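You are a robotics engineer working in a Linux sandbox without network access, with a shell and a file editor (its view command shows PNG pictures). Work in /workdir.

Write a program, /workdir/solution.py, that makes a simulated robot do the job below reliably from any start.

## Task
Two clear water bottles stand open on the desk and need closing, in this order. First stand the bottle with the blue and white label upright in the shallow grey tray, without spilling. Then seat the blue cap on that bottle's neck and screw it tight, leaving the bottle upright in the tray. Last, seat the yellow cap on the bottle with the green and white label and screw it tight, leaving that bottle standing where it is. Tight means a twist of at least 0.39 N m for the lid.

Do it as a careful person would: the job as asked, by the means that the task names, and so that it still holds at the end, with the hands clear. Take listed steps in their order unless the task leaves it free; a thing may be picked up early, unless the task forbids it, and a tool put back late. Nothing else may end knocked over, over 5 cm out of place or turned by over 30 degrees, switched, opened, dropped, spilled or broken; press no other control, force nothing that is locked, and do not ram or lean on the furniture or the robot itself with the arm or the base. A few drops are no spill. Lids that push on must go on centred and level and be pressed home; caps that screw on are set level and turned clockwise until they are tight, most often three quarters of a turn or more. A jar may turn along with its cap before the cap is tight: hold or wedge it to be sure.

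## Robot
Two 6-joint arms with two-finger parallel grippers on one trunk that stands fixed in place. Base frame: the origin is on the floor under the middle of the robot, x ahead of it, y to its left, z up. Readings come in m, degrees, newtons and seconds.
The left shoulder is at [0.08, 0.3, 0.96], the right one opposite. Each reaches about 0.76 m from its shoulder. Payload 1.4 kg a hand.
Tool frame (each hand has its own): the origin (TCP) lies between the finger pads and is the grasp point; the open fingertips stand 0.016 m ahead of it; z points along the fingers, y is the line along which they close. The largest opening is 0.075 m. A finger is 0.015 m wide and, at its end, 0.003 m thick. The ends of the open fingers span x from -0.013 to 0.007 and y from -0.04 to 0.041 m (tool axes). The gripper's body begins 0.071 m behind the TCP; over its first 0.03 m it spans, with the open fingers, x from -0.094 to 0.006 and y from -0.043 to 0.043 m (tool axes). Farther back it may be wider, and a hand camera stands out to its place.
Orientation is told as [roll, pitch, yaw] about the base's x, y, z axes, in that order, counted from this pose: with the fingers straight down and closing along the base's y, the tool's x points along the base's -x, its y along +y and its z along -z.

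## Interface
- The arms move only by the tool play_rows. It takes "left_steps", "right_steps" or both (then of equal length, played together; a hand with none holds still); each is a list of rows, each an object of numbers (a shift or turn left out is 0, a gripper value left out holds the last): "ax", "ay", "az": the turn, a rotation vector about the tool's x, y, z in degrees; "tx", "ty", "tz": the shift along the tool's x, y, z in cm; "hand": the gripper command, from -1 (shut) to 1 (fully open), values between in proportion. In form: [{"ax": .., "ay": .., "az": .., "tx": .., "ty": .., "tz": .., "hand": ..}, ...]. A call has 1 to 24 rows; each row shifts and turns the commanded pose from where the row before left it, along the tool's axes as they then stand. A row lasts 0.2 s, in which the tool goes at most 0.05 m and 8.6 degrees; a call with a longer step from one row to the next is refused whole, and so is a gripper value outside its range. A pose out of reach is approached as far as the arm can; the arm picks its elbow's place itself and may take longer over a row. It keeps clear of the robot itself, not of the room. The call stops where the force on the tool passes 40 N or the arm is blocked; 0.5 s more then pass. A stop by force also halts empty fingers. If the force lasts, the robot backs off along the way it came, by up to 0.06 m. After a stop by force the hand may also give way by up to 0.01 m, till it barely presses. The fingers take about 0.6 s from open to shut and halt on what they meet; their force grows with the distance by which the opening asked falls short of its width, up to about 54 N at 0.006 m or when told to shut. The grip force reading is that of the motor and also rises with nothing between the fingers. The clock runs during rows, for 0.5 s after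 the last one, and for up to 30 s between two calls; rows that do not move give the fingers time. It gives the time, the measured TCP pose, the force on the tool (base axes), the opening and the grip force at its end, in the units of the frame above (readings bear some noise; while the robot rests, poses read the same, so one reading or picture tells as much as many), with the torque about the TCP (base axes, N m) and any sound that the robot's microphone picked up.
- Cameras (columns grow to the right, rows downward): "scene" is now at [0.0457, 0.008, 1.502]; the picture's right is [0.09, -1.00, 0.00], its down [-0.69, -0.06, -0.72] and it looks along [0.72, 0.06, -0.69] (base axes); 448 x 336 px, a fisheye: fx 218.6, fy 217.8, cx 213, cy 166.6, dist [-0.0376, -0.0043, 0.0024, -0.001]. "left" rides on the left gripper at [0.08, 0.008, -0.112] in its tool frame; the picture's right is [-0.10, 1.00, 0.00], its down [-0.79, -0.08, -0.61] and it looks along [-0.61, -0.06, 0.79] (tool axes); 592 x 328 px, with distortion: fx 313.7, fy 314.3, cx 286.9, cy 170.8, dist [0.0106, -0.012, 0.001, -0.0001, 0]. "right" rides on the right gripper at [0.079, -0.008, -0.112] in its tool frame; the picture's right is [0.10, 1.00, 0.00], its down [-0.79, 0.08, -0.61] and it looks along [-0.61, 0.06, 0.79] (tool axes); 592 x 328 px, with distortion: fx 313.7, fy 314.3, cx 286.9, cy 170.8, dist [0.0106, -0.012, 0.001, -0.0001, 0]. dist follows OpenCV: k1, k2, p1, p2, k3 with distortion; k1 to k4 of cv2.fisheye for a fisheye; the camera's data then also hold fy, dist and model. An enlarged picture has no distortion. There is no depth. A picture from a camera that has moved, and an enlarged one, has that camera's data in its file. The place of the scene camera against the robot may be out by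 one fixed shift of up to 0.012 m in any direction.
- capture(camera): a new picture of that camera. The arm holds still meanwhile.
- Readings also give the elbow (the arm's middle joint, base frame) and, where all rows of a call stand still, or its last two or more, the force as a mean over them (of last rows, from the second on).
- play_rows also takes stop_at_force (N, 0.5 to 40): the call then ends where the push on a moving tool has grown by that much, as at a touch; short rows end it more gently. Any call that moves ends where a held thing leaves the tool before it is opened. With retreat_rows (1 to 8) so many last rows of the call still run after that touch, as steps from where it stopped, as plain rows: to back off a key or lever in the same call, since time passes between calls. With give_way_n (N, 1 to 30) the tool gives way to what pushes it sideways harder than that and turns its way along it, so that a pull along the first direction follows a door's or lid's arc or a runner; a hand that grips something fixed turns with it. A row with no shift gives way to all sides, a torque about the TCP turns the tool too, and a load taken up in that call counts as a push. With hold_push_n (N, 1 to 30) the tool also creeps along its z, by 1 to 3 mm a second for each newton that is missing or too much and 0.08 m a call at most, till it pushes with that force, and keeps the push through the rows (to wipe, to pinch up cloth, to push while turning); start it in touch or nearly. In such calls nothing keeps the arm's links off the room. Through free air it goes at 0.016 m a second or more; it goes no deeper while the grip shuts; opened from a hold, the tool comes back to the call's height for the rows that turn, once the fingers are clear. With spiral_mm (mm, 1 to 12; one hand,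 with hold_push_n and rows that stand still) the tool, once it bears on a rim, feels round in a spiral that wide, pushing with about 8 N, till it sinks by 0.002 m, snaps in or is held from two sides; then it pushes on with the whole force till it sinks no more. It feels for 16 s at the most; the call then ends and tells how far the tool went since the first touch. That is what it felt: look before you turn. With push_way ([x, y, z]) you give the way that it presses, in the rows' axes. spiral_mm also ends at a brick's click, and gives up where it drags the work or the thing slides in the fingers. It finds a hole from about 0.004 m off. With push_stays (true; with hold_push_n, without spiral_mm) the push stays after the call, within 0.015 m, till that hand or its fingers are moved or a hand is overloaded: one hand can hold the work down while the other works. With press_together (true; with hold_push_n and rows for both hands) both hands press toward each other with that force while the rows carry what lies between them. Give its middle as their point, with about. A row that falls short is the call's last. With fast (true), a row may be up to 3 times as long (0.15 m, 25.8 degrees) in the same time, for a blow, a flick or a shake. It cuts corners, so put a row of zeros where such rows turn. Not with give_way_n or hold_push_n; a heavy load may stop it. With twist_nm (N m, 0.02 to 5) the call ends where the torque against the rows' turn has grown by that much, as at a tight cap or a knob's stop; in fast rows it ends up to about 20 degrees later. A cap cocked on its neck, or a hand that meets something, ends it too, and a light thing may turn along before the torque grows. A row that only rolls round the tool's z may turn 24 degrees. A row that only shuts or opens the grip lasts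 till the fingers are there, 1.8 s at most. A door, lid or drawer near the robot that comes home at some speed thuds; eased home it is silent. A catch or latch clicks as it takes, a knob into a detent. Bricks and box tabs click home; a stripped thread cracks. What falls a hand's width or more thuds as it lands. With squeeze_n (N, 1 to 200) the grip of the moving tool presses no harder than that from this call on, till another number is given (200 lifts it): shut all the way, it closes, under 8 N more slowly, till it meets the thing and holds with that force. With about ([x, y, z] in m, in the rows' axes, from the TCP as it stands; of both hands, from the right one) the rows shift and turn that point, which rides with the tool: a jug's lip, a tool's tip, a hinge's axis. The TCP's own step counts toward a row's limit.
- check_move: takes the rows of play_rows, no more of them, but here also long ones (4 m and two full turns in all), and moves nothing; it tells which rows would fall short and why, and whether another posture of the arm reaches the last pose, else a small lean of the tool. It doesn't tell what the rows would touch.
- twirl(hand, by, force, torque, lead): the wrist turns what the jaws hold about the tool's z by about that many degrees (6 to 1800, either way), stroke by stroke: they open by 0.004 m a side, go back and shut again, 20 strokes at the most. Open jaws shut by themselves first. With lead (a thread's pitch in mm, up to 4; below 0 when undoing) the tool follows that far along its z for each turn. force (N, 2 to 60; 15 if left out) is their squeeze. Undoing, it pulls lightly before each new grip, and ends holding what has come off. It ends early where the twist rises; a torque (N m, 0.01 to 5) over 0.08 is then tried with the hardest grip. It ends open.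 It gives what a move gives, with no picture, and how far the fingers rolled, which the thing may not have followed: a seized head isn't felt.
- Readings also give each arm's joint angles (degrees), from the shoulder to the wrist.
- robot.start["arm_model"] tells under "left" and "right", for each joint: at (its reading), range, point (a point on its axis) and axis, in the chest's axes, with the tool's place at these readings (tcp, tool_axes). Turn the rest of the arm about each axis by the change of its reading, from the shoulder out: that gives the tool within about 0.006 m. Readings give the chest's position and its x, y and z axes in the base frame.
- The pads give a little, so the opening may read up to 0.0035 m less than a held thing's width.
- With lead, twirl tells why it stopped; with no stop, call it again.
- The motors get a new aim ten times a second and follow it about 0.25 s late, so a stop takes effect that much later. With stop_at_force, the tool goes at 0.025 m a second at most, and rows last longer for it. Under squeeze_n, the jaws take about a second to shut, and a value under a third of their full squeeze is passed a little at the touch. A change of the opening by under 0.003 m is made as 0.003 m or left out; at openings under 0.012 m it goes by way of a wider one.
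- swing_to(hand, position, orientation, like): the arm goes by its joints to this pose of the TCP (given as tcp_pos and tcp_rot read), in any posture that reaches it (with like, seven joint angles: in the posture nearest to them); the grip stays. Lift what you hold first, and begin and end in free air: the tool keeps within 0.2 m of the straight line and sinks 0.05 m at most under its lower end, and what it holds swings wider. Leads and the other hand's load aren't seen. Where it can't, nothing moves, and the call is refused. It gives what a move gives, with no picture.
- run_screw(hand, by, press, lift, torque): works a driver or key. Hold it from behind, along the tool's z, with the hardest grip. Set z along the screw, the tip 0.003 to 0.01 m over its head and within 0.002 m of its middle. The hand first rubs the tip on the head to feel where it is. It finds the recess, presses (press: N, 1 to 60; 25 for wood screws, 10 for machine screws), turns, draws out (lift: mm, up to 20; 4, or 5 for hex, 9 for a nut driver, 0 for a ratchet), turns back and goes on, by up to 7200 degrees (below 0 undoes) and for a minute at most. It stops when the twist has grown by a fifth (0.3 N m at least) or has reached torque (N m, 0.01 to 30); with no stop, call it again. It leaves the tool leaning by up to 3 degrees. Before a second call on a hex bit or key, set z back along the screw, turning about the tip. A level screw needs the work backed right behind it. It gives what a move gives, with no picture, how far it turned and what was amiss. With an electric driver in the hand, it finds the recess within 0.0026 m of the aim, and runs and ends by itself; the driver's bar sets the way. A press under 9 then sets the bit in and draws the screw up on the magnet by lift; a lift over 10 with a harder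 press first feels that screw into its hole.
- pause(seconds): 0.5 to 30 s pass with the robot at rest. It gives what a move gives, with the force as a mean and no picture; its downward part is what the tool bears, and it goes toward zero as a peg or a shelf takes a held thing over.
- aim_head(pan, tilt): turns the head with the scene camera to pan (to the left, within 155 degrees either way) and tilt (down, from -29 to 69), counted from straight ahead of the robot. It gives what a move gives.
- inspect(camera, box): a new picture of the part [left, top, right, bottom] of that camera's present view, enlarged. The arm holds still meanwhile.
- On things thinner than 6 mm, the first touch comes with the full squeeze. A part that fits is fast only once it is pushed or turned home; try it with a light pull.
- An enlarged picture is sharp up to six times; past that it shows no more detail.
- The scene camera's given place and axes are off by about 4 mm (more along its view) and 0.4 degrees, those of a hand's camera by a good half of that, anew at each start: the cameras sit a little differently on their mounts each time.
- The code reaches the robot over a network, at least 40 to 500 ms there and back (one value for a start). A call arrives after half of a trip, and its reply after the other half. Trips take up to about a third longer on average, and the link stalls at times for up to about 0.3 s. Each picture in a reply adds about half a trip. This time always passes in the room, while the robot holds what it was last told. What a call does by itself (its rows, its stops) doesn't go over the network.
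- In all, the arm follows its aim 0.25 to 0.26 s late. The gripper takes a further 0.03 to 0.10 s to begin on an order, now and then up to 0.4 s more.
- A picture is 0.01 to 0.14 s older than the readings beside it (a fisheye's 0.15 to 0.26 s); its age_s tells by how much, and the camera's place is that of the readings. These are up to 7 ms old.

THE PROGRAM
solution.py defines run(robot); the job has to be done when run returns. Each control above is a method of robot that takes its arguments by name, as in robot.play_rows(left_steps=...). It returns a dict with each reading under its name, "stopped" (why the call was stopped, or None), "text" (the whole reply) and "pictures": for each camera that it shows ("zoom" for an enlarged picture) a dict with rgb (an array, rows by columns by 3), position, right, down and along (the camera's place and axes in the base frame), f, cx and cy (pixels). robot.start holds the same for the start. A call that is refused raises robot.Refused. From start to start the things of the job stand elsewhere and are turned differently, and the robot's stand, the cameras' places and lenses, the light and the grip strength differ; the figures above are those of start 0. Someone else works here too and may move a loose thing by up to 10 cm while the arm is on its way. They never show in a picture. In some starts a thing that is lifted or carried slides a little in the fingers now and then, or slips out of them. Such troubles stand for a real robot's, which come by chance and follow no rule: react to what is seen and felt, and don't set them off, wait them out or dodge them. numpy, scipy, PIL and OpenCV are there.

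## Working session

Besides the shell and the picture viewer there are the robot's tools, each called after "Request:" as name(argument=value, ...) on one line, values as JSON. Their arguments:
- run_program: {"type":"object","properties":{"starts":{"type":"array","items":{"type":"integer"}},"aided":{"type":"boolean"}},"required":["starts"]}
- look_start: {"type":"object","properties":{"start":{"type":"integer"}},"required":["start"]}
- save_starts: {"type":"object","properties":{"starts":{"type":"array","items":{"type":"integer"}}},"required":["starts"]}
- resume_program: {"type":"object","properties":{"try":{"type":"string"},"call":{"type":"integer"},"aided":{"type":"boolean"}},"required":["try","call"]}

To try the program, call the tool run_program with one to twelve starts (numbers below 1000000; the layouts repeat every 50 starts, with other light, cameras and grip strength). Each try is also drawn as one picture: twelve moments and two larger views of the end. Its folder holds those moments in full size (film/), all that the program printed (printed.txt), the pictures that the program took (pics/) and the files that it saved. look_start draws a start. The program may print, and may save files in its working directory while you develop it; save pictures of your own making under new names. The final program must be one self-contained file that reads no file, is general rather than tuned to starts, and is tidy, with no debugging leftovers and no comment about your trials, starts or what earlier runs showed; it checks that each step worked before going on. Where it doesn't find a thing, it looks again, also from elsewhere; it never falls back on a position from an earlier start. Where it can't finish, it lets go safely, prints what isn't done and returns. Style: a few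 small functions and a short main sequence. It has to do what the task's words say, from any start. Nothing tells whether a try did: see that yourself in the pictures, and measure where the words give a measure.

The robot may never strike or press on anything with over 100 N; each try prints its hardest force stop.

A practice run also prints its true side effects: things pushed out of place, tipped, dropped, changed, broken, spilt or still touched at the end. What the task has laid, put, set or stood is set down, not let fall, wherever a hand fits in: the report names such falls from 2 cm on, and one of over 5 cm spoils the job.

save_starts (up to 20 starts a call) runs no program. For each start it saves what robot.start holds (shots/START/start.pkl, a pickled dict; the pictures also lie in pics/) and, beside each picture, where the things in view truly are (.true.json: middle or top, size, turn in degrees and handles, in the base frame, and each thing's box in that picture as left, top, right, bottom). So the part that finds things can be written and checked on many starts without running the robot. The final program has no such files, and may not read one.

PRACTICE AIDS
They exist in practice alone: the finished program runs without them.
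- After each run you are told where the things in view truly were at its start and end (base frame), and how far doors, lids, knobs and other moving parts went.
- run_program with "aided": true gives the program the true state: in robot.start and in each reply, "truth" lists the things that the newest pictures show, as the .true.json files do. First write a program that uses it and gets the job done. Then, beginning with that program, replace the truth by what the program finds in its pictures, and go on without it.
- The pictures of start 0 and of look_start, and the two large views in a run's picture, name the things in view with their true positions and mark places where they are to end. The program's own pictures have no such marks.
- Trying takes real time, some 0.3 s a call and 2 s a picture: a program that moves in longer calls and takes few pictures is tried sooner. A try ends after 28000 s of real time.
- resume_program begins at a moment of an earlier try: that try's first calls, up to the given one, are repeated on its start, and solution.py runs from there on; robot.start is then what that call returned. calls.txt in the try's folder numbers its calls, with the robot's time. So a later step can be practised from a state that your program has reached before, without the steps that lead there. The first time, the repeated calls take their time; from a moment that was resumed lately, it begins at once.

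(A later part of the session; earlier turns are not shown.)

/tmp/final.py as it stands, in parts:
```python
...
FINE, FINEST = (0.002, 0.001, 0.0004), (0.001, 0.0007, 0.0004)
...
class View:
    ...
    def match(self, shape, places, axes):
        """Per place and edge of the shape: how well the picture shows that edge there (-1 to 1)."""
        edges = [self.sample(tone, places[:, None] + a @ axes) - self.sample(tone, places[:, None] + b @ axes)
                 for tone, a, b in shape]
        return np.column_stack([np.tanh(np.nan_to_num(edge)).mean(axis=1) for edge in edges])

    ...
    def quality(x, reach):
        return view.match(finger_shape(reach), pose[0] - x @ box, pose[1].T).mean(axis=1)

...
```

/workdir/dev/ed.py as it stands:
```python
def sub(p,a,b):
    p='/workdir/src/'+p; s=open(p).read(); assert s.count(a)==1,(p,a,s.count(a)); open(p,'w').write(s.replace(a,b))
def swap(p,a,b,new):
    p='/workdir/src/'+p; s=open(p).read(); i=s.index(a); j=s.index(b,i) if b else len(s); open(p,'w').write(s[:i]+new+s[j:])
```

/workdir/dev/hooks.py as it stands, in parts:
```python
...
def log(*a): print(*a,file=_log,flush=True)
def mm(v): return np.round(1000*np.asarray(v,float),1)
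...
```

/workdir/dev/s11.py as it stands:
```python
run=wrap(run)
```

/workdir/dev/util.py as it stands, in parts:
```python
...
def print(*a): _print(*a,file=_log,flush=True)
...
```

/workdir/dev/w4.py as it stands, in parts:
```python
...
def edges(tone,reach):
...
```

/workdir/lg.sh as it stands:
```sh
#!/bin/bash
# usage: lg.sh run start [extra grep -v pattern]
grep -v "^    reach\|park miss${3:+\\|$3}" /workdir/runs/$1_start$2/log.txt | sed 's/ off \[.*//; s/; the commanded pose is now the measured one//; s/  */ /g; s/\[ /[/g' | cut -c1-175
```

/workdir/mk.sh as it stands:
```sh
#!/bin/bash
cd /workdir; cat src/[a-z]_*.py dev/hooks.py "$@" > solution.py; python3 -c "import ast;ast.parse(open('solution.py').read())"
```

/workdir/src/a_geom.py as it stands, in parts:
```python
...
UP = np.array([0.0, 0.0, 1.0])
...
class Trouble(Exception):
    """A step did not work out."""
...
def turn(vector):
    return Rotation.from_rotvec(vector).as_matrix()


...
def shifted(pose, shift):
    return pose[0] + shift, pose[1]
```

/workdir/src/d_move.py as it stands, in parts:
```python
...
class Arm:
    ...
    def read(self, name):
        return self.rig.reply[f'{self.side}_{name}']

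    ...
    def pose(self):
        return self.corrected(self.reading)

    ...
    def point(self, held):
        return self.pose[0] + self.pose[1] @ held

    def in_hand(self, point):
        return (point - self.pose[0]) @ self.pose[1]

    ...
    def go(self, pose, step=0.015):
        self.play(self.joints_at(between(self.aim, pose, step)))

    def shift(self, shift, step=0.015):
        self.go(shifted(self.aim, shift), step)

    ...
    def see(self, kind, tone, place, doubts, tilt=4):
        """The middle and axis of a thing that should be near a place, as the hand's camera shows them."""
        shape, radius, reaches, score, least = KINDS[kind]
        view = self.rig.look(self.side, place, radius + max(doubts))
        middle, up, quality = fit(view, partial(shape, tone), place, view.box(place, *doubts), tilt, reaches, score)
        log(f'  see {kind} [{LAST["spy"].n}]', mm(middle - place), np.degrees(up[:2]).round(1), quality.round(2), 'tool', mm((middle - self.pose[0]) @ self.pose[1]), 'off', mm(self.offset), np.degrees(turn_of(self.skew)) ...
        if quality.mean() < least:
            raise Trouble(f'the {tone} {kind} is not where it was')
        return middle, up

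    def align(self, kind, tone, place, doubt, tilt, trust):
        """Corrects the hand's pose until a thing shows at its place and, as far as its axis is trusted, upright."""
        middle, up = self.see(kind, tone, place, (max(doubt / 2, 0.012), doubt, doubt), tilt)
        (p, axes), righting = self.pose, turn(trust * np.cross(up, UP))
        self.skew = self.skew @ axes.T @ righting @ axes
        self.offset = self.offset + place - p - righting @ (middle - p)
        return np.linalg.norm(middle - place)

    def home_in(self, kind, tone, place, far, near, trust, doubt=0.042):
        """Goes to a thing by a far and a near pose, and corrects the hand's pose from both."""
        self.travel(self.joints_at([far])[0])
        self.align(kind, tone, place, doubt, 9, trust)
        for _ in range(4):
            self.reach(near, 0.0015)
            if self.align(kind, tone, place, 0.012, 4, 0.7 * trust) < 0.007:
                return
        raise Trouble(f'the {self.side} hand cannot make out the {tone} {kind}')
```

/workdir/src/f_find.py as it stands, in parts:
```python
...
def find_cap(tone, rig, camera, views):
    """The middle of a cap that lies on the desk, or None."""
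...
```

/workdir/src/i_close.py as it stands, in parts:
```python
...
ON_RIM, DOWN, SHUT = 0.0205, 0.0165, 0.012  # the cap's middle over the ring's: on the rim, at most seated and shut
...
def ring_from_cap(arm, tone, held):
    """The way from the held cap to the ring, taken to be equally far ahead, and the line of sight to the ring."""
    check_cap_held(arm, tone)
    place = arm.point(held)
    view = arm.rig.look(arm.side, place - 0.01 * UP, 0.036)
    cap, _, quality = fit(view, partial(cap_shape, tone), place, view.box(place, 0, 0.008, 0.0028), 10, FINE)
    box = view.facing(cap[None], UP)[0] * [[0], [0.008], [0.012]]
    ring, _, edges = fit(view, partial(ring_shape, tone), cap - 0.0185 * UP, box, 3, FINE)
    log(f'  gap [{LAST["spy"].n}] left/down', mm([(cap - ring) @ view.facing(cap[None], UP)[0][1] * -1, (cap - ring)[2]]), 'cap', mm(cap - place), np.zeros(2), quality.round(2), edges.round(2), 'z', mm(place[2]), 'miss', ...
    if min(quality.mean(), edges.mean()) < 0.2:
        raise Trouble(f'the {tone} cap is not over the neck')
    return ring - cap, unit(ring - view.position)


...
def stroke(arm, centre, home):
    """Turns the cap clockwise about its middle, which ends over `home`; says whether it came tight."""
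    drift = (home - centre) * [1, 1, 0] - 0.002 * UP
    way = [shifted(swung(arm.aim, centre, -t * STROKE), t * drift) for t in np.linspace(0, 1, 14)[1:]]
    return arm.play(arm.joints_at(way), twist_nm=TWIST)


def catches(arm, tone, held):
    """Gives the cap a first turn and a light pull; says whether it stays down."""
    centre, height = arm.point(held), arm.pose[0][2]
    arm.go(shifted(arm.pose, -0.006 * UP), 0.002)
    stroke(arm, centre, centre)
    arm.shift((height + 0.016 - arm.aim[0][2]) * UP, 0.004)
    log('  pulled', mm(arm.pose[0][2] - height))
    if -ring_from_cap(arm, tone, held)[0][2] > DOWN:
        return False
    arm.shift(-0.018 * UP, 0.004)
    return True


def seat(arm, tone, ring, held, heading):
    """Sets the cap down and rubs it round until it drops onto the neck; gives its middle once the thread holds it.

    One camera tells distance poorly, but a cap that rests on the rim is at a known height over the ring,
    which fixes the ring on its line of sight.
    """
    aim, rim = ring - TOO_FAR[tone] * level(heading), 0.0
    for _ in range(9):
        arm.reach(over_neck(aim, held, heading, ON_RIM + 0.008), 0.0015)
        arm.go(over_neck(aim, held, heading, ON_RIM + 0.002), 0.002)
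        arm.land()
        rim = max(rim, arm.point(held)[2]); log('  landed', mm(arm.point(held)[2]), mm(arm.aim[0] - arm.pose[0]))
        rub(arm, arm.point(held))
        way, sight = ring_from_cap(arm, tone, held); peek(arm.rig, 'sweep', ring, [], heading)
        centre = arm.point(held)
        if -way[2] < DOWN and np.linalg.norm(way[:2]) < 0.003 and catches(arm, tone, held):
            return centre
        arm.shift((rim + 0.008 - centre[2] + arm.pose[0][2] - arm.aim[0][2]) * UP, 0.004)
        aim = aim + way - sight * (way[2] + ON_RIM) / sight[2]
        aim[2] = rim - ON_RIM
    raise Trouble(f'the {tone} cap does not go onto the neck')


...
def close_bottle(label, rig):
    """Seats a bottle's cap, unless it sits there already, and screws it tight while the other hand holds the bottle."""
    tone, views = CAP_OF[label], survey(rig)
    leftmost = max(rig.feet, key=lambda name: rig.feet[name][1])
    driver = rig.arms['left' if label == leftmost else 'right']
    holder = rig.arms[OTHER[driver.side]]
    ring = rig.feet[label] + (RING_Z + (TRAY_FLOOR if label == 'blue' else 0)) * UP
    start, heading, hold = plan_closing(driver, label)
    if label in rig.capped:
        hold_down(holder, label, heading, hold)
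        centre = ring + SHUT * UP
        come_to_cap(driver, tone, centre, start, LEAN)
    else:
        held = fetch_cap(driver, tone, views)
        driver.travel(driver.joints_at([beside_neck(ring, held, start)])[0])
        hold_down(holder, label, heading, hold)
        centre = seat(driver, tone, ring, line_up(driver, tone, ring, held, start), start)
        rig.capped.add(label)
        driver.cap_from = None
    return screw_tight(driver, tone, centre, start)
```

```bash
cd /workdir; python3 - <<'E'
exec(open('/workdir/dev/ed.py').read())
sub('d_move.py','''        if quality.mean() < least:
''','''        if quality.mean() < least or quality[:2].min() < least / 2:
''')
swap('d_move.py','    def align(self','    def home_in(','''    def right(self, up, trust):
        """Corrects the hand's axes by how an upright thing seems to lean, as far as that is trusted."""
        axes = self.pose[1]
        self.skew = self.skew @ axes.T @ turn(trust * np.cross(up, UP)) @ axes

    def align(self, kind, tone, place, doubt, tilt, trust):
        """Corrects the hand's pose until a thing shows upright and at its place; gives how far off it was."""
        middle, up = self.see(kind, tone, place, (max(doubt / 2, 0.012), doubt, doubt), tilt)
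        seen = self.in_hand(middle)
        self.right(up, trust)
        self.offset = self.offset + place - self.point(seen)
        return np.linalg.norm(middle - place)

''')
sub('i_close.py','0.008, 0.0028), 10, FINE)','0.008, 0.0028), 10, FINEST)')
sub('i_close.py','cap - 0.0185 * UP, box','cap - ON_RIM * UP, box')
sub('i_close.py','if min(quality.mean(), edges.mean()) < 0.2:','if min(quality.mean(), *edges[:2]) < 0.2:')
swap('i_close.py','def catches(','def seat(','''def catches(arm, tone, held):
    """Gives the cap a first turn and a light pull; says whether it stays down, and else levels the hand by the ring."""
    centre, height = arm.point(held), arm.pose[0][2]
    arm.go(shifted(arm.pose, -0.006 * UP), 0.002)
    stroke(arm, centre, centre)
    arm.shift((height + 0.016 - arm.aim[0][2]) * UP, 0.004)
    log('  pulled', mm(arm.pose[0][2] - height))
    if arm.pose[0][2] > height + 0.011 or -ring_from_cap(arm, tone, held)[0][2] > DOWN:
        arm.right(arm.see('ring', tone, centre - 0.014 * UP, (0.002, 0.012, 0.012), 10)[1], 0.7)
        return False
    arm.shift(-0.018 * UP, 0.004)
    return True


''')
swap('i_close.py','        if -way[2] < DOWN and','    raise Trouble(f\'the {tone} cap does not go','''        if -way[2] > DOWN or np.linalg.norm(way[:2]) > 0.003:
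            aim = aim + way - sight * (way[2] + ON_RIM) / sight[2]
        elif catches(arm, tone, held):
            return centre
        aim[2] = rim - ON_RIM
        arm.shift((rim + 0.008 - arm.point(held)[2] + arm.pose[0][2] - arm.aim[0][2]) * UP, 0.004)
''')
sub('i_close.py','''    if label in rig.capped:
''','''    if label in rig.capped and find_cap(tone, rig, 'scene', views) is not None:
        rig.capped.remove(label)
    if label in rig.capped:
''')
E
cat > /tmp/t.py <<'E'
import glob,re,numpy as np
num=lambda x:np.array([float(v) for v in x.split()])
least={'cap':.35,'cap at hand':.22,'ring':.35,'label':.27,'bottle':.2}; n=0
for f in sorted(glob.glob('/workdir/runs/04*_start*/log.txt')+glob.glob('/workdir/runs/03[5-9]*_start*/log.txt')):
    for l in open(f):
        m=re.match(r'\s*see (cap at hand|cap|ring|label|bottle) ',l)
        if m:
            q=[num(x) for x in re.findall(r'\[([^\]]*)\]',l)][3]; n+=1
            if q.mean()>=least[m[1]] and q[:2].min()<least[m[1]]*.8 and '316' not in f: print(f[14:-8],l[:110])
print(n)
E
python3 /tmp/t.py; sed -n '/^def seat/,/^def regrip/p' src/i_close.py
```

```text
037_start125   see bottle [111] [-17.1   5.   -7.5] [-0.   1.8] [0.12 0.24 0.36 0.72 0.57] tool [-191.   120.4  211.5] off 
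037_start125   see bottle [176] [-15.7   5.8  -9.9] [0.7 2.2] [0.13 0.23 0.35 0.69 0.55] tool [-192.1  121.7  214.1] off [0
037_start125   see bottle [241] [-15.9   5.8 -10. ] [0.6 2.1] [0.13 0.24 0.35 0.71 0.56] tool [-192.   121.9  215. ] off [0
037_start125   see bottle [306] [-21.6   2.2  -2.4] [-1.1  0.8] [0.13 0.2  0.38 0.75 0.56] tool [-186.1  118.2  206.8] off 
037_start125   see bottle [371] [-20.8   2.4  -3.5] [-0.8  1. ] [0.13 0.23 0.37 0.74 0.56] tool [-185.6  118.7  209.2] off 
037_start125   see bottle [425] [-16.7  15.7  21.6] [-6.8  1. ] [0.14 0.12 0.06 0.6  0.48] tool [-166.4 -102.8  183.2] off 
037_start125   see bottle [436] [-19.9   3.5  -5. ] [-0.8  1.3] [0.12 0.23 0.36 0.73 0.56] tool [-188.3  119.5  209.6] off 
039_start70   see cap [163] [ 0.5  0.6 -6.7] [4. 4.] [0.8  0.26 0.56] tool [ 0.8  0.8 16.1] off [ 9.2 -5.8 -1.9] [-1.7 -0.
040_start53   see bottle [369] [ -5.   12.1 -21.4] [-0.7 -1.8] [0.42 0.05 0.44 0.04 0.13] tool [  0.2   9.4 113.2] off [0.
040_start58   see bottle [36] [14.6 -9.8 21.8] [-2.8  0.7] [ 0.15  0.45  0.45 -0.01  0.07] tool [-41.4 -15.8  87.5] off [0
040_start58   see bottle [326] [ 32.7 -30.1   9.7] [4.6 4.5] [ 0.21  0.08  0.46 -0.01  0.31] tool [-18.3 -42.2  80.7] off 
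040_start58   see bottle [328] [12.4  2.  -7.1] [4. 1.] [0.01 0.21 0.58 0.12 0.26] tool [ 17.  -10.6  65.1] off [-32.5  30
041_start110   see bottle [91] [  3.4 -13.7   6.2] [-8.9  5.4] [0.33 0.14 0.09 0.25 0.26] tool [-24.  -13.1 105.9] off [0. 
041_start110   see bottle [193] [  4.  -14.6   7. ] [-8.9  5. ] [0.32 0.14 0.08 0.25 0.24] tool [-21.6 -12.1 108.3] off [0.
041_start110   see bottle [298] [  5.8 -15.8   7.7] [-8.8  5.8] [0.28 0.12 0.04 0.27 0.29] tool [-24.8 -12.8 108.3] off [0.
041_start110   see bottle [405] [  4.3 -12.9   6.6] [-8.9  4.2] [0.37 0.1  0.06 0.28 0.22] tool [-24.1 -10.5 106.3] off [0.
043_start250   see bottle [176] [ 18.  -13.7  22.5] [-6.   1.2] [0.11 0.26 0.32 0.57 0.35] tool [-214.4   89.3  199.2] off 
043_start250   see bottle [209] [ 16.4 -14.5  24.3] [-6.5  1.1] [0.11 0.25 0.31 0.58 0.34] tool [-212.7   88.2  197.3] off 
043_start250   see bottle [253] [ 17.5 -14.6  23. ] [-6.  1.] [0.11 0.27 0.31 0.59 0.35] tool [-213.1   89.4  199.7] off [0
3664
def seat(arm, tone, ring, held, heading):
    """Sets the cap down and rubs it round until it drops onto the neck; gives its middle once the thread holds it.

    One camera tells distance poorly, but a cap that rests on the rim is at a known height over the ring,
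    which fixes the ring on its line of sight.
    """
    aim, rim = ring - TOO_FAR[tone] * level(heading), 0.0
    for _ in range(9):
        arm.reach(over_neck(aim, held, heading, ON_RIM + 0.008), 0.0015)
        arm.go(over_neck(aim, held, heading, ON_RIM + 0.002), 0.002)
        arm.land()
        rim = max(rim, arm.point(held)[2]); log('  landed', mm(arm.point(held)[2]), mm(arm.aim[0] - arm.pose[0]))
        rub(arm, arm.point(held))
        way, sight = ring_from_cap(arm, tone, held); peek(arm.rig, 'sweep', ring, [], heading)
        centre = arm.point(held)
        if -way[2] > DOWN or np.linalg.norm(way[:2]) > 0.003:
            aim = aim + way - sight * (way[2] + ON_RIM) / sight[2]
        elif catches(arm, tone, held):
            return centre
        aim[2] = rim - ON_RIM
        arm.shift((rim + 0.008 - arm.point(held)[2] + arm.pose[0][2] - arm.aim[0][2]) * UP, 0.004)
    raise Trouble(f'the {tone} cap does not go onto the neck')


def regrip(arm, tone, centre, heading):
```

```bash
cd /workdir; sed -i 's#quality\[:2\].min() < least / 2#quality[:2].min() < least / 3#' src/d_move.py; ./mk.sh dev/s11.py
```

```text
(no output)
```

Request:
run_program(starts=[316,106,6,366], aided=false)

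```text
start 316: the program ran to its end; ended at 530 s after 342 calls; force stops 0; side effects: none; picture: runs/047_start316/film.png
truly, at the start (base frame, m): water bottle middle [0.469, 0.127, 0.866], turned 67.0 degrees; grey battery tray top [0.38, -0.16, 0.763], turned 0.0 degrees; water bottle middle [0.401, 0.251, 0.866], turned 144.0 degrees; lid middle [0.48, 0.23, 0.766], turned -90.0 degrees; lid middle [0.48, -0.24, 0.766], turned -90.0 degrees; servo dial middle [0.652, 0.32, 0.79], turned to 0.0 degrees (shut 0.0, open 180.0); grey battery tray middle [0.38, -0.16, 0.766], turned 0.0 degrees; motor switch middle [0.643, 0.369, 0.782], slid to 0.0 (shut 0.0, open 0.012); yellow bell button middle [0.652, 0.273, 0.779], slid to -0.0 (shut 0.0, open 0.002); tester contact spring middle [0.621, 0.132, 0.785], slid to -0.0 (shut 0.0, open 0.002); experiment board middle [0.7, 0.31, 0.78], turned -87.0 degrees; transistor bag middle [0.607, 0.5, 0.765]; test button middle [0.626, 0.088, 0.78], slid to -0.0 (shut 0.0, open 0.002); servo arm middle [0.755, 0.285, 0.798], turned to 0.0 degrees (shut 0.0, open 180.0); yellow battery tester middle [0.645, 0.105, 0.774], turned -94.0 degrees; yellow propeller middle [0.75, 0.22, 0.806], turned to -0.0 degrees (shut 0.0, open 360.0)
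truly, at the end (base frame, m): water bottle middle [0.382, -0.169, 0.87], turned 41.0 degrees; water bottle middle [0.395, 0.26, 0.866], turned 137.0 degrees; lid middle [0.395, 0.26, 0.97], turned -80.0 degrees; lid middle [0.382, -0.169, 0.974], turned -67.0 degrees; grey battery tray middle [0.383, -0.164, 0.766], turned -1.0 degrees; motor switch middle [0.643, 0.369, 0.782], slid to 0.0 (shut 0.0, open 0.012); servo dial middle [0.652, 0.32, 0.79], turned to 0.0 degrees (shut 0.0, open 180.0); transistor bag middle [0.607, 0.5, 0.765]
truly, parts that move: servo dial turns from 0 (shut) to 180 (open) degrees: 0 at the start, 0 to 0 on the way, 0 at the end; motor switch slides from 0 (shut) to 12 (open) mm: 0 at the start, 0 to 0 on the way, 0 at the end; yellow bell button slides from 0 (shut) to 2 (open) mm: -0 at the start, -0 to -0 on the way, -0 at the end; tester contact spring slides from 0 (shut) to 2 (open) mm: -0 at the start, -0 to -0 on the way, -0 at the end; test button slides from 0 (shut) to 2 (open) mm: -0 at the start, -0 to -0 on the way, -0 at the end; servo arm turns from 0 (shut) to 180 (open) degrees: 0 at the start, 0 to 0 on the way, 0 at the end; yellow propeller turns from 0 (shut) to 360 (open) degrees: -0 at the start, -0 to -0 on the way, -0 at the end; kitchen scale tare button slides from 0 (shut) to 2 (open) mm: -0 at the start, -0 to -0 on the way, -0 at the end
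all done

start 106: the program ran to its end; ended at 498 s after 324 calls; force stops 0; side effects: none; picture: runs/047_start106/film.png
truly, at the start (base frame, m): water bottle middle [0.442, -0.001, 0.866], turned 105.0 degrees; grey battery tray top [0.38, -0.21, 0.763], turned 0.0 degrees; water bottle middle [0.393, 0.115, 0.866], turned -27.0 degrees; lid middle [0.48, -0.29, 0.766], turned -90.0 degrees; grey battery tray middle [0.38, -0.21, 0.766], turned 0.0 degrees; lid middle [0.48, 0.18, 0.766], turned -90.0 degrees; motor switch middle [0.643, 0.319, 0.782], slid to 0.0 (shut 0.0, open 0.012); board power switch middle [0.641, 0.357, 0.782], slid to 0.0 (shut 0.0, open 0.012); soldering iron middle [0.661, -0.255, 0.799], turned -90.0 degrees; servo dial middle [0.652, 0.27, 0.79], turned to 0.0 degrees (shut 0.0, open 180.0); green practice board middle [0.595, -0.135, 0.774], turned -90.0 degrees; steel board holder middle [0.595, -0.135, 0.767], turned -90.0 degrees; yellow bell button middle [0.652, 0.223, 0.779], slid to -0.0 (shut 0.0, open 0.002); soldering iron rest middle [0.66, -0.24, 0.783], turned -90.0 degrees; experiment board middle [0.7, 0.26, 0.78], turned -87.0 degrees; test button middle [0.626, 0.038, 0.78], slid to -0.0 (shut 0.0, open 0.002)
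truly, at the end (base frame, m): water bottle middle [0.385, -0.222, 0.87], turned 91.0 degrees; grey battery tray top [0.38, -0.218, 0.763], turned -1.0 degrees; water bottle middle [0.388, 0.122, 0.866], turned -24.0 degrees; lid middle [0.385, -0.222, 0.974], turned -55.0 degrees; lid middle [0.388, 0.122, 0.97], turned 97.0 degrees; grey battery tray middle [0.38, -0.218, 0.766], turned -1.0 degrees; soldering iron middle [0.661, -0.255, 0.799], turned -90.0 degrees; transistor bag middle [0.607, 0.45, 0.765]; board power switch middle [0.641, 0.357, 0.782], slid to 0.0 (shut 0.0, open 0.012); motor switch middle [0.643, 0.319, 0.782], slid to 0.0 (shut 0.0, open 0.012); green practice board middle [0.595, -0.135, 0.774], turned -90.0 degrees
truly, parts that move: motor switch slides from 0 (shut) to 12 (open) mm: 0 at the start, 0 to 0 on the way, 0 at the end; board power switch slides from 0 (shut) to 12 (open) mm: 0 at the start, 0 to 0 on the way, 0 at the end; servo dial turns from 0 (shut) to 180 (open) degrees: 0 at the start, 0 to 0 on the way, 0 at the end; yellow bell button slides from 0 (shut) to 2 (open) mm: -0 at the start, -0 to -0 on the way, -0 at the end; test button slides from 0 (shut) to 2 (open) mm: -0 at the start, -0 to -0 on the way, -0 at the end; kitchen scale tare button slides from 0 (shut) to 2 (open) mm: -0 at the start, -0 to -0 on the way, -0 at the end; top desk drawer slides from 0 (shut) to 360 (open) mm: 0 at the start, 0 to 0 on the way, 0 at the end; tester contact spring slides from 0 (shut) to 2 (open) mm: -0 at the start, -0 to -0 on the way, -0 at the end
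all done

start 6: the program ran to its end; ended at 599 s after 329 calls; force stops 0; side effects: none; picture: runs/047_start6/film.png
truly, at the start (base frame, m): water bottle middle [0.442, -0.001, 0.866], turned 105.0 degrees; grey battery tray top [0.38, -0.21, 0.763], turned 0.0 degrees; water bottle middle [0.393, 0.115, 0.866], turned -27.0 degrees; lid middle [0.48, -0.29, 0.766], turned -90.0 degrees; grey battery tray middle [0.38, -0.21, 0.766], turned 0.0 degrees; lid middle [0.48, 0.18, 0.766], turned -90.0 degrees; motor switch middle [0.643, 0.319, 0.782], slid to 0.0 (shut 0.0, open 0.012); board power switch middle [0.641, 0.357, 0.782], slid to 0.0 (shut 0.0, open 0.012); soldering iron middle [0.661, -0.255, 0.799], turned -90.0 degrees; servo dial middle [0.652, 0.27, 0.79], turned to 0.0 degrees (shut 0.0, open 180.0); green practice board middle [0.595, -0.135, 0.774], turned -90.0 degrees; steel board holder middle [0.595, -0.135, 0.767], turned -90.0 degrees; yellow bell button middle [0.652, 0.223, 0.779], slid to -0.0 (shut 0.0, open 0.002); transistor bag middle [0.607, 0.45, 0.765]; soldering iron rest middle [0.66, -0.24, 0.783], turned -90.0 degrees; experiment board middle [0.7, 0.26, 0.78], turned -87.0 degrees
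truly, at the end (base frame, m): water bottle middle [0.38, -0.216, 0.87], turned 78.0 degrees; water bottle middle [0.383, 0.124, 0.866], turned -19.0 degrees; lid middle [0.38, -0.216, 0.974], turned -66.0 degrees; lid middle [0.383, 0.124, 0.97], turned 102.0 degrees; grey battery tray middle [0.383, -0.213, 0.766], turned 0.0 degrees; soldering iron middle [0.661, -0.255, 0.799], turned -90.0 degrees; transistor bag middle [0.607, 0.45, 0.765]; board power switch middle [0.641, 0.357, 0.782], slid to 0.0 (shut 0.0, open 0.012); motor switch middle [0.643, 0.319, 0.782], slid to 0.0 (shut 0.0, open 0.012)
truly, parts that move: motor switch slides from 0 (shut) to 12 (open) mm: 0 at the start, 0 to 0 on the way, 0 at the end; board power switch slides from 0 (shut) to 12 (open) mm: 0 at the start, 0 to 0 on the way, 0 at the end; servo dial turns from 0 (shut) to 180 (open) degrees: 0 at the start, 0 to 0 on the way, 0 at the end; yellow bell button slides from 0 (shut) to 2 (open) mm: -0 at the start, -0 to -0 on the way, -0 at the end; test button slides from 0 (shut) to 2 (open) mm: -0 at the start, -0 to -0 on the way, -0 at the end; top desk drawer slides from 0 (shut) to 360 (open) mm: 0 at the start, 0 to 0 on the way, 0 at the end; yellow propeller turns from 0 (shut) to 360 (open) degrees: -0 at the start, -0 to -0 on the way, -0 at the end; tester contact spring slides from 0 (shut) to 2 (open) mm: -0 at the start, -0 to -0 on the way, -0 at the end
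all done

start 366: the program ran to its end; ended at 517 s after 353 calls; force stops 0; side effects: none; picture: runs/047_start366/film.png
truly, at the start (base frame, m): water bottle middle [0.469, 0.127, 0.866], turned 67.0 degrees; grey battery tray top [0.38, -0.16, 0.763], turned 0.0 degrees; water bottle middle [0.401, 0.251, 0.866], turned 144.0 degrees; lid middle [0.48, 0.23, 0.766], turned -90.0 degrees; lid middle [0.48, -0.24, 0.766], turned -90.0 degrees; servo dial middle [0.652, 0.32, 0.79], turned to 0.0 degrees (shut 0.0, open 180.0); grey battery tray middle [0.38, -0.16, 0.766], turned 0.0 degrees; yellow bell button middle [0.652, 0.273, 0.779], slid to -0.0 (shut 0.0, open 0.002); motor switch middle [0.643, 0.369, 0.782], slid to 0.0 (shut 0.0, open 0.012); experiment board middle [0.7, 0.31, 0.78], turned -87.0 degrees; transistor bag middle [0.607, 0.5, 0.765]; test button middle [0.626, 0.088, 0.78], slid to -0.0 (shut 0.0, open 0.002); yellow battery tester middle [0.645, 0.105, 0.774], turned -94.0 degrees; servo arm middle [0.755, 0.285, 0.798], turned to 0.0 degrees (shut 0.0, open 180.0); yellow propeller middle [0.75, 0.22, 0.806], turned to -0.0 degrees (shut 0.0, open 360.0); soldering iron middle [0.661, -0.205, 0.799], turned -90.0 degrees
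truly, at the end (base frame, m): water bottle middle [0.384, -0.166, 0.87], turned 42.0 degrees; water bottle middle [0.392, 0.26, 0.866], turned 152.0 degrees; lid middle [0.392, 0.26, 0.97], turned 9.0 degrees; lid middle [0.384, -0.166, 0.974], turned -43.0 degrees; grey battery tray middle [0.382, -0.164, 0.766], turned -1.0 degrees; motor switch middle [0.643, 0.369, 0.782], slid to 0.0 (shut 0.0, open 0.012); servo dial middle [0.652, 0.32, 0.79], turned to 0.0 degrees (shut 0.0, open 180.0); transistor bag middle [0.607, 0.5, 0.765]
truly, parts that move: servo dial turns from 0 (shut) to 180 (open) degrees: 0 at the start, 0 to 0 on the way, 0 at the end; yellow bell button slides from 0 (shut) to 2 (open) mm: -0 at the start, -0 to -0 on the way, -0 at the end; motor switch slides from 0 (shut) to 12 (open) mm: 0 at the start, 0 to 0 on the way, 0 at the end; test button slides from 0 (shut) to 2 (open) mm: -0 at the start, -0 to -0 on the way, -0 at the end; servo arm turns from 0 (shut) to 180 (open) degrees: 0 at the start, 0 to 0 on the way, 0 at the end; yellow propeller turns from 0 (shut) to 360 (open) degrees: -0 at the start, -0 to -0 on the way, -0 at the end; kitchen scale tare button slides from 0 (shut) to 2 (open) mm: -0 at the start, -0 to -0 on the way, -0 at the end; top desk drawer slides from 0 (shut) to 360 (open) mm: 0 at the start, 0 to 0 on the way, 0 at the end
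all done
```

```bash
cd /workdir; for s in 316 106 6 366; do echo "== $s"; ./lg.sh 047 $s "stops so far" | grep "see ring\|gap\|pulled\|landed\|TROUBLE\|GIVE" | cut -c1-130; done
```

```text
== 316
 see ring [104] [-4.6 -13.8 -7.9] [4.5 4.8] [0.72 0.72 0.75] tool [19.7 -52.4 66.6]
 see ring [110] [2.1 4.5 1.1] [2.3 0.9] [0.72 0.76 0.78] tool [17.8 2.5 45. ]
 landed 980.5 [-2. -1.9 -5.4]
 gap [123] left/down [0.4 14. ] cap [-0.5 0.2 -0.4] [0. 0.] [0.71 0.53 0.51] [0.77 0.76 0.44] z 974.7 miss [-3.6 -2.6 -7.5]
 pulled -0.9
 gap [127] left/down [0. 13.2] cap [-0.1 -0.5 -0.2] [0. 0.] [0.88 0.5 0.44] [0.8 0.68 0.39] z 973.5 miss [9.1 8.4 16.9]
 gap [173] left/down [-0.6 10.7] cap [-0. -0.1 -0.3] [0. 0.] [0.79 0.59 0.24] [0.77 0.76 0.5 ] z 972.6 miss [-0. 0. -0.]
 GIVE left 0.0 16.4 elbow 38.0 go take_cap
 GIVE left 0.0 4.4 elbow 52.0 put_cap fetch_cap
 GIVE left 0.0 4.4 elbow 46.0 go put_cap
 see ring [262] [1.6 2.7 -3.1] [5.2 -2.8] [0.57 0.52 0.56] tool [-2.2 -53.2 72.1]
 see ring [265] [2. -0.5 -1.3] [3.8 -1.7] [0.76 0.76 0.73] tool [20. -2.6 44. ]
 landed 982.1 [-4.3 0. -6. ]
 gap [273] left/down [0.4 12.9] cap [-0.1 -0.1 -0.4] [0. 0.] [0.76 0.64 0.45] [0.74 0.72 0.57] z 975.6 miss [-2.9 -3.4 -7.4]
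 pulled 0.9
 gap [277] left/down [-1. 12.8] cap [-1.2 -1.5 -0.1] [0. 0.] [0.58 0.32 0.32] [0.71 0.7 0.54] z 976.1 miss [10.8 -2.2 15.1]
 gap [326] left/down [-0.3 10.6] cap [0.1 0.2 0.3] [0. 0.] [0.71 0.68 0.37] [0.74 0.66 0.55] z 972.2 miss [0. 0. -0.]
== 106
 see ring [110] [-3.4 2.6 7.4] [0.3 -1.4] [0.72 0.7 0.74] tool [-0.8 -44.3 61. ]
 see ring [116] [1. -2.9 0.4] [-1.6 -3.1] [0.72 0.77 0.77] tool [21.5 -2.7 42.6]
 landed 974.4 [-2.1 -0.1 -7.3]
 gap [128] left/down [-0.7 13.6] cap [-0.1 -0. -0.2] [0. 0.] [0.81 0.5 0.29] [0.79 0.78 0.62] z 974.2 miss [-9.6 -1.3 -14.8]
 pulled 1.0
 gap [132] left/down [0.1 13.1] cap [-0.1 -0.1 -0.3] [0. 0.] [0.9 0.43 0.41] [0.85 0.81 0.67] z 974.9 miss [5.2 -2. 15. ]
 gap [173] left/down [-0.3 10.8] cap [0.3 -0.1 0.3] [0. 0.] [0.82 0.66 0.27] [0.78 0.78 0.59] z 971.6 miss [0. -0. -0.]
 see ring [228] [-10.2 15.2 -18.5] [8.8 -6.6] [0.62 0.53 0.58] tool [22. -38. 77.2]
 see ring [231] [4.4 -3. 3.7] [4. -4.] [0.75 0.67 0.68] tool [15.8 -4. 41.5]
 landed 979.8 [-3.5 3.6 -7.6]
 gap [240] left/down [-0.2 14.1] cap [-0.1 0.3 -0.3] [0. 0.] [0.78 0.63 0.42] [0.72 0.7 0.55] z 973.8 miss [-9.8 2.8 -9.4]
 pulled 17.6
 see ring [244] [-0.8 0.4 2.7] [6.4 -5.1] [0.73 0.66 0.63] tool [20. 0.6 33.9]
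 landed 983.2 [-1. 1.9 -5.3]
 gap [252] left/down [-0.4 17. ] cap [-0. 0.1 -0.1] [0. 0.] [0.78 0.61 0.46] [0.68 0.64 0.48] z 981.8 miss [-8.7 1.5 -11.7]
 landed 983.1 [-1.6 1.1 -5.8]
 gap [260] left/down [-0.4 13.6] cap [-0.3 0.1 -1. ] [0. 0.] [0.73 0.61 0.48] [0.75 0.73 0.59] z 975.8 miss [-4.3 -2.5 -6.4]
 pulled 6.2
 gap [264] left/down [0.1 13.1] cap [-0.4 0.1 -0.7] [0. 0.] [0.71 0.46 0.37] [0.74 0.66 0.45] z 981.9 miss [5.5 0.9 9.8]
 gap [308] left/down [-0.3 10. ] cap [0.1 0.3 0. ] [0. 0.] [0.74 0.57 0.37] [0.68 0.61 0.47] z 973.6 miss [-0. 0. 0.]
== 6
 see ring [106] [-2.1 6.2 7. ] [0.5 -1. ] [0.73 0.72 0.75] tool [-1.6 -43.5 61.6]
 see ring [112] [0.5 -3.6 0.6] [-2.8 -3.8] [0.69 0.77 0.81] tool [23.1 -5. 40.9]
 landed 981.2 [-1.2 0.1 -6.2]
 gap [122] left/down [0.8 13.6] cap [-0. -0.2 -0.4] [0. 0.] [0.75 0.59 0.34] [0.75 0.79 0.61] z 974.4 miss [-2.7 -3. -7.2]
 pulled 1.2
 gap [126] left/down [-0.2 12.9] cap [-0.3 -1.3 -0.5] [0. 0.] [0.89 0.48 0.5 ] [0.82 0.79 0.7 ] z 975.3 miss [3.6 -3.1 14.8]
 gap [173] left/down [-0.3 10.8] cap [0.5 -0.5 0. ] [0. 0.] [0.84 0.57 0.27] [0.77 0.79 0.6 ] z 971.6 miss [-0. -0. -0.]
 see ring [230] [-8.1 13.5 -18.8] [8.8 -7.5] [0.61 0.52 0.58] tool [19.8 -38.7 77.9]
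 see ring [234] [3.5 -2.7 4.7] [4. -4.] [0.76 0.68 0.7 ] tool [17.8 -1. 39.3]
 landed 980.4 [-2.6 2.3 -8.3]
 gap [243] left/down [-0.1 13.8] cap [-0. 0.1 -0.1] [0. 0.] [0.79 0.57 0.43] [0.74 0.71 0.57] z 974.1 miss [-9.8 1.5 -9.8]
 pulled 19.1
 see ring [247] [-1. 0.9 1.8] [7. -5.1] [0.74 0.65 0.63] tool [21.7 0.5 35.3]
 landed 983.6 [-0.6 2.4 -5.1]
 gap [254] left/down [-2.9 17.5] cap [0. -0. 0.1] [0. 0.] [0.74 0.56 0.41] [0.69 0.65 0.37] z 983.1 miss [-8. 2.2 -12.4]
 landed 983.4 [-2.2 0.7 -5.7]
 gap [263] left/down [-0.5 13. ] cap [-0.3 -0.1 -0.7] [0. 0.] [0.75 0.57 0.49] [0.75 0.73 0.66] z 976.4 miss [-2.4 -1. -6.6]
 pulled 2.6
 gap [267] left/down [-0.3 12.9] cap [-0.8 -0.1 -0.8] [0. 0.] [0.71 0.45 0.42] [0.73 0.67 0.6 ] z 978.8 miss [5.7 -0.2 13.4]
 gap [312] left/down [-0.4 10.2] cap [0.1 0.2 0.2] [0. 0.] [0.73 0.57 0.44] [0.68 0.58 0.54] z 973.4 miss [0. 0. 0.]
== 366
 see ring [106] [-6.8 -15.6 -8.5] [3.9 5. ] [0.72 0.7 0.73] tool [20.2 -53.2 65.9]
 see ring [108] [2.8 3.2 1.9] [1.9 1.7] [0.75 0.74 0.78] tool [17.3 1.9 42.6]
 landed 979.6 [-1.7 -1.5 -8.5]
 gap [120] left/down [-0.7 14.6] cap [-0.2 0. -0.2] [0. 0.] [0.76 0.65 0.33] [0.78 0.74 0.47] z 974.4 miss [-5.3 -5.9 -11.1]
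 pulled 18.1
 see ring [124] [-3.6 -4.4 -2.5] [7.8 3.8] [0.84 0.78 0.68] tool [23.3 -1.9 38.9]
 landed 981.5 [-2.8 -1.4 -7.8]
 gap [134] left/down [-0.7 13.8] cap [-0.1 -0. -0.3] [0. 0.] [0.76 0.64 0.37] [0.76 0.78 0.51] z 974.9 miss [-4.6 -7.8 -9. ]
 pulled 0.7
 gap [138] left/down [0.5 13.5] cap [-0.3 -0. -0.7] [0. 0.] [0.88 0.55 0.54] [0.83 0.83 0.57] z 975.4 miss [5.8 7.6 15.3]
 gap [183] left/down [-1. 10.8] cap [0.3 -0.2 -0. ] [0. 0.] [0.69 0.58 0.32] [0.73 0.78 0.57] z 972.6 miss [0. -0. -0.]
 GIVE left 0.0 16.6 elbow 39.0 go take_cap
 GIVE left 0.0 10.5 elbow 61.0 put_cap fetch_cap
 GIVE left 0.0 10.5 elbow 44.0 go put_cap
 see ring [268] [0.8 -2.1 -4.8] [6.6 -3. ] [0.61 0.56 0.56] tool [2.3 -56.3 69.7]
 see ring [272] [0.3 -1. -0.2] [2.8 -2.2] [0.75 0.77 0.74] tool [23.7 -1.6 40.4]
 landed 981.9 [-5.7 0.2 -5.7]
 gap [282] left/down [-4.6 23.8] cap [-0.1 0.2 -0.2] [0. 0.] [0.81 0.66 0.52] [0.77 0.73 0.51] z 981.5 miss [-11. 0.9 -13.2]
 landed 982.2 [-3.3 0.9 -6.3]
 gap [290] left/down [-0. 12.8] cap [-0.1 -0.1 -0.2] [0. 0.] [0.76 0.65 0.51] [0.75 0.75 0.62] z 975.4 miss [-5.4 -0.6 -7.4]
 pulled 1.6
 gap [294] left/down [0.2 12.5] cap [-0.5 -0.4 -0.3] [0. 0.] [0.75 0.26 0.42] [0.73 0.68 0.58] z 976.8 miss [6.2 -0.9 14.4]
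 gap [337] left/down [-0.3 10.5] cap [-0. 0.3 0.1] [0. 0.] [0.71 0.68 0.43] [0.72 0.67 0.56] z 973.1 miss [-0. 0. -0.]
```

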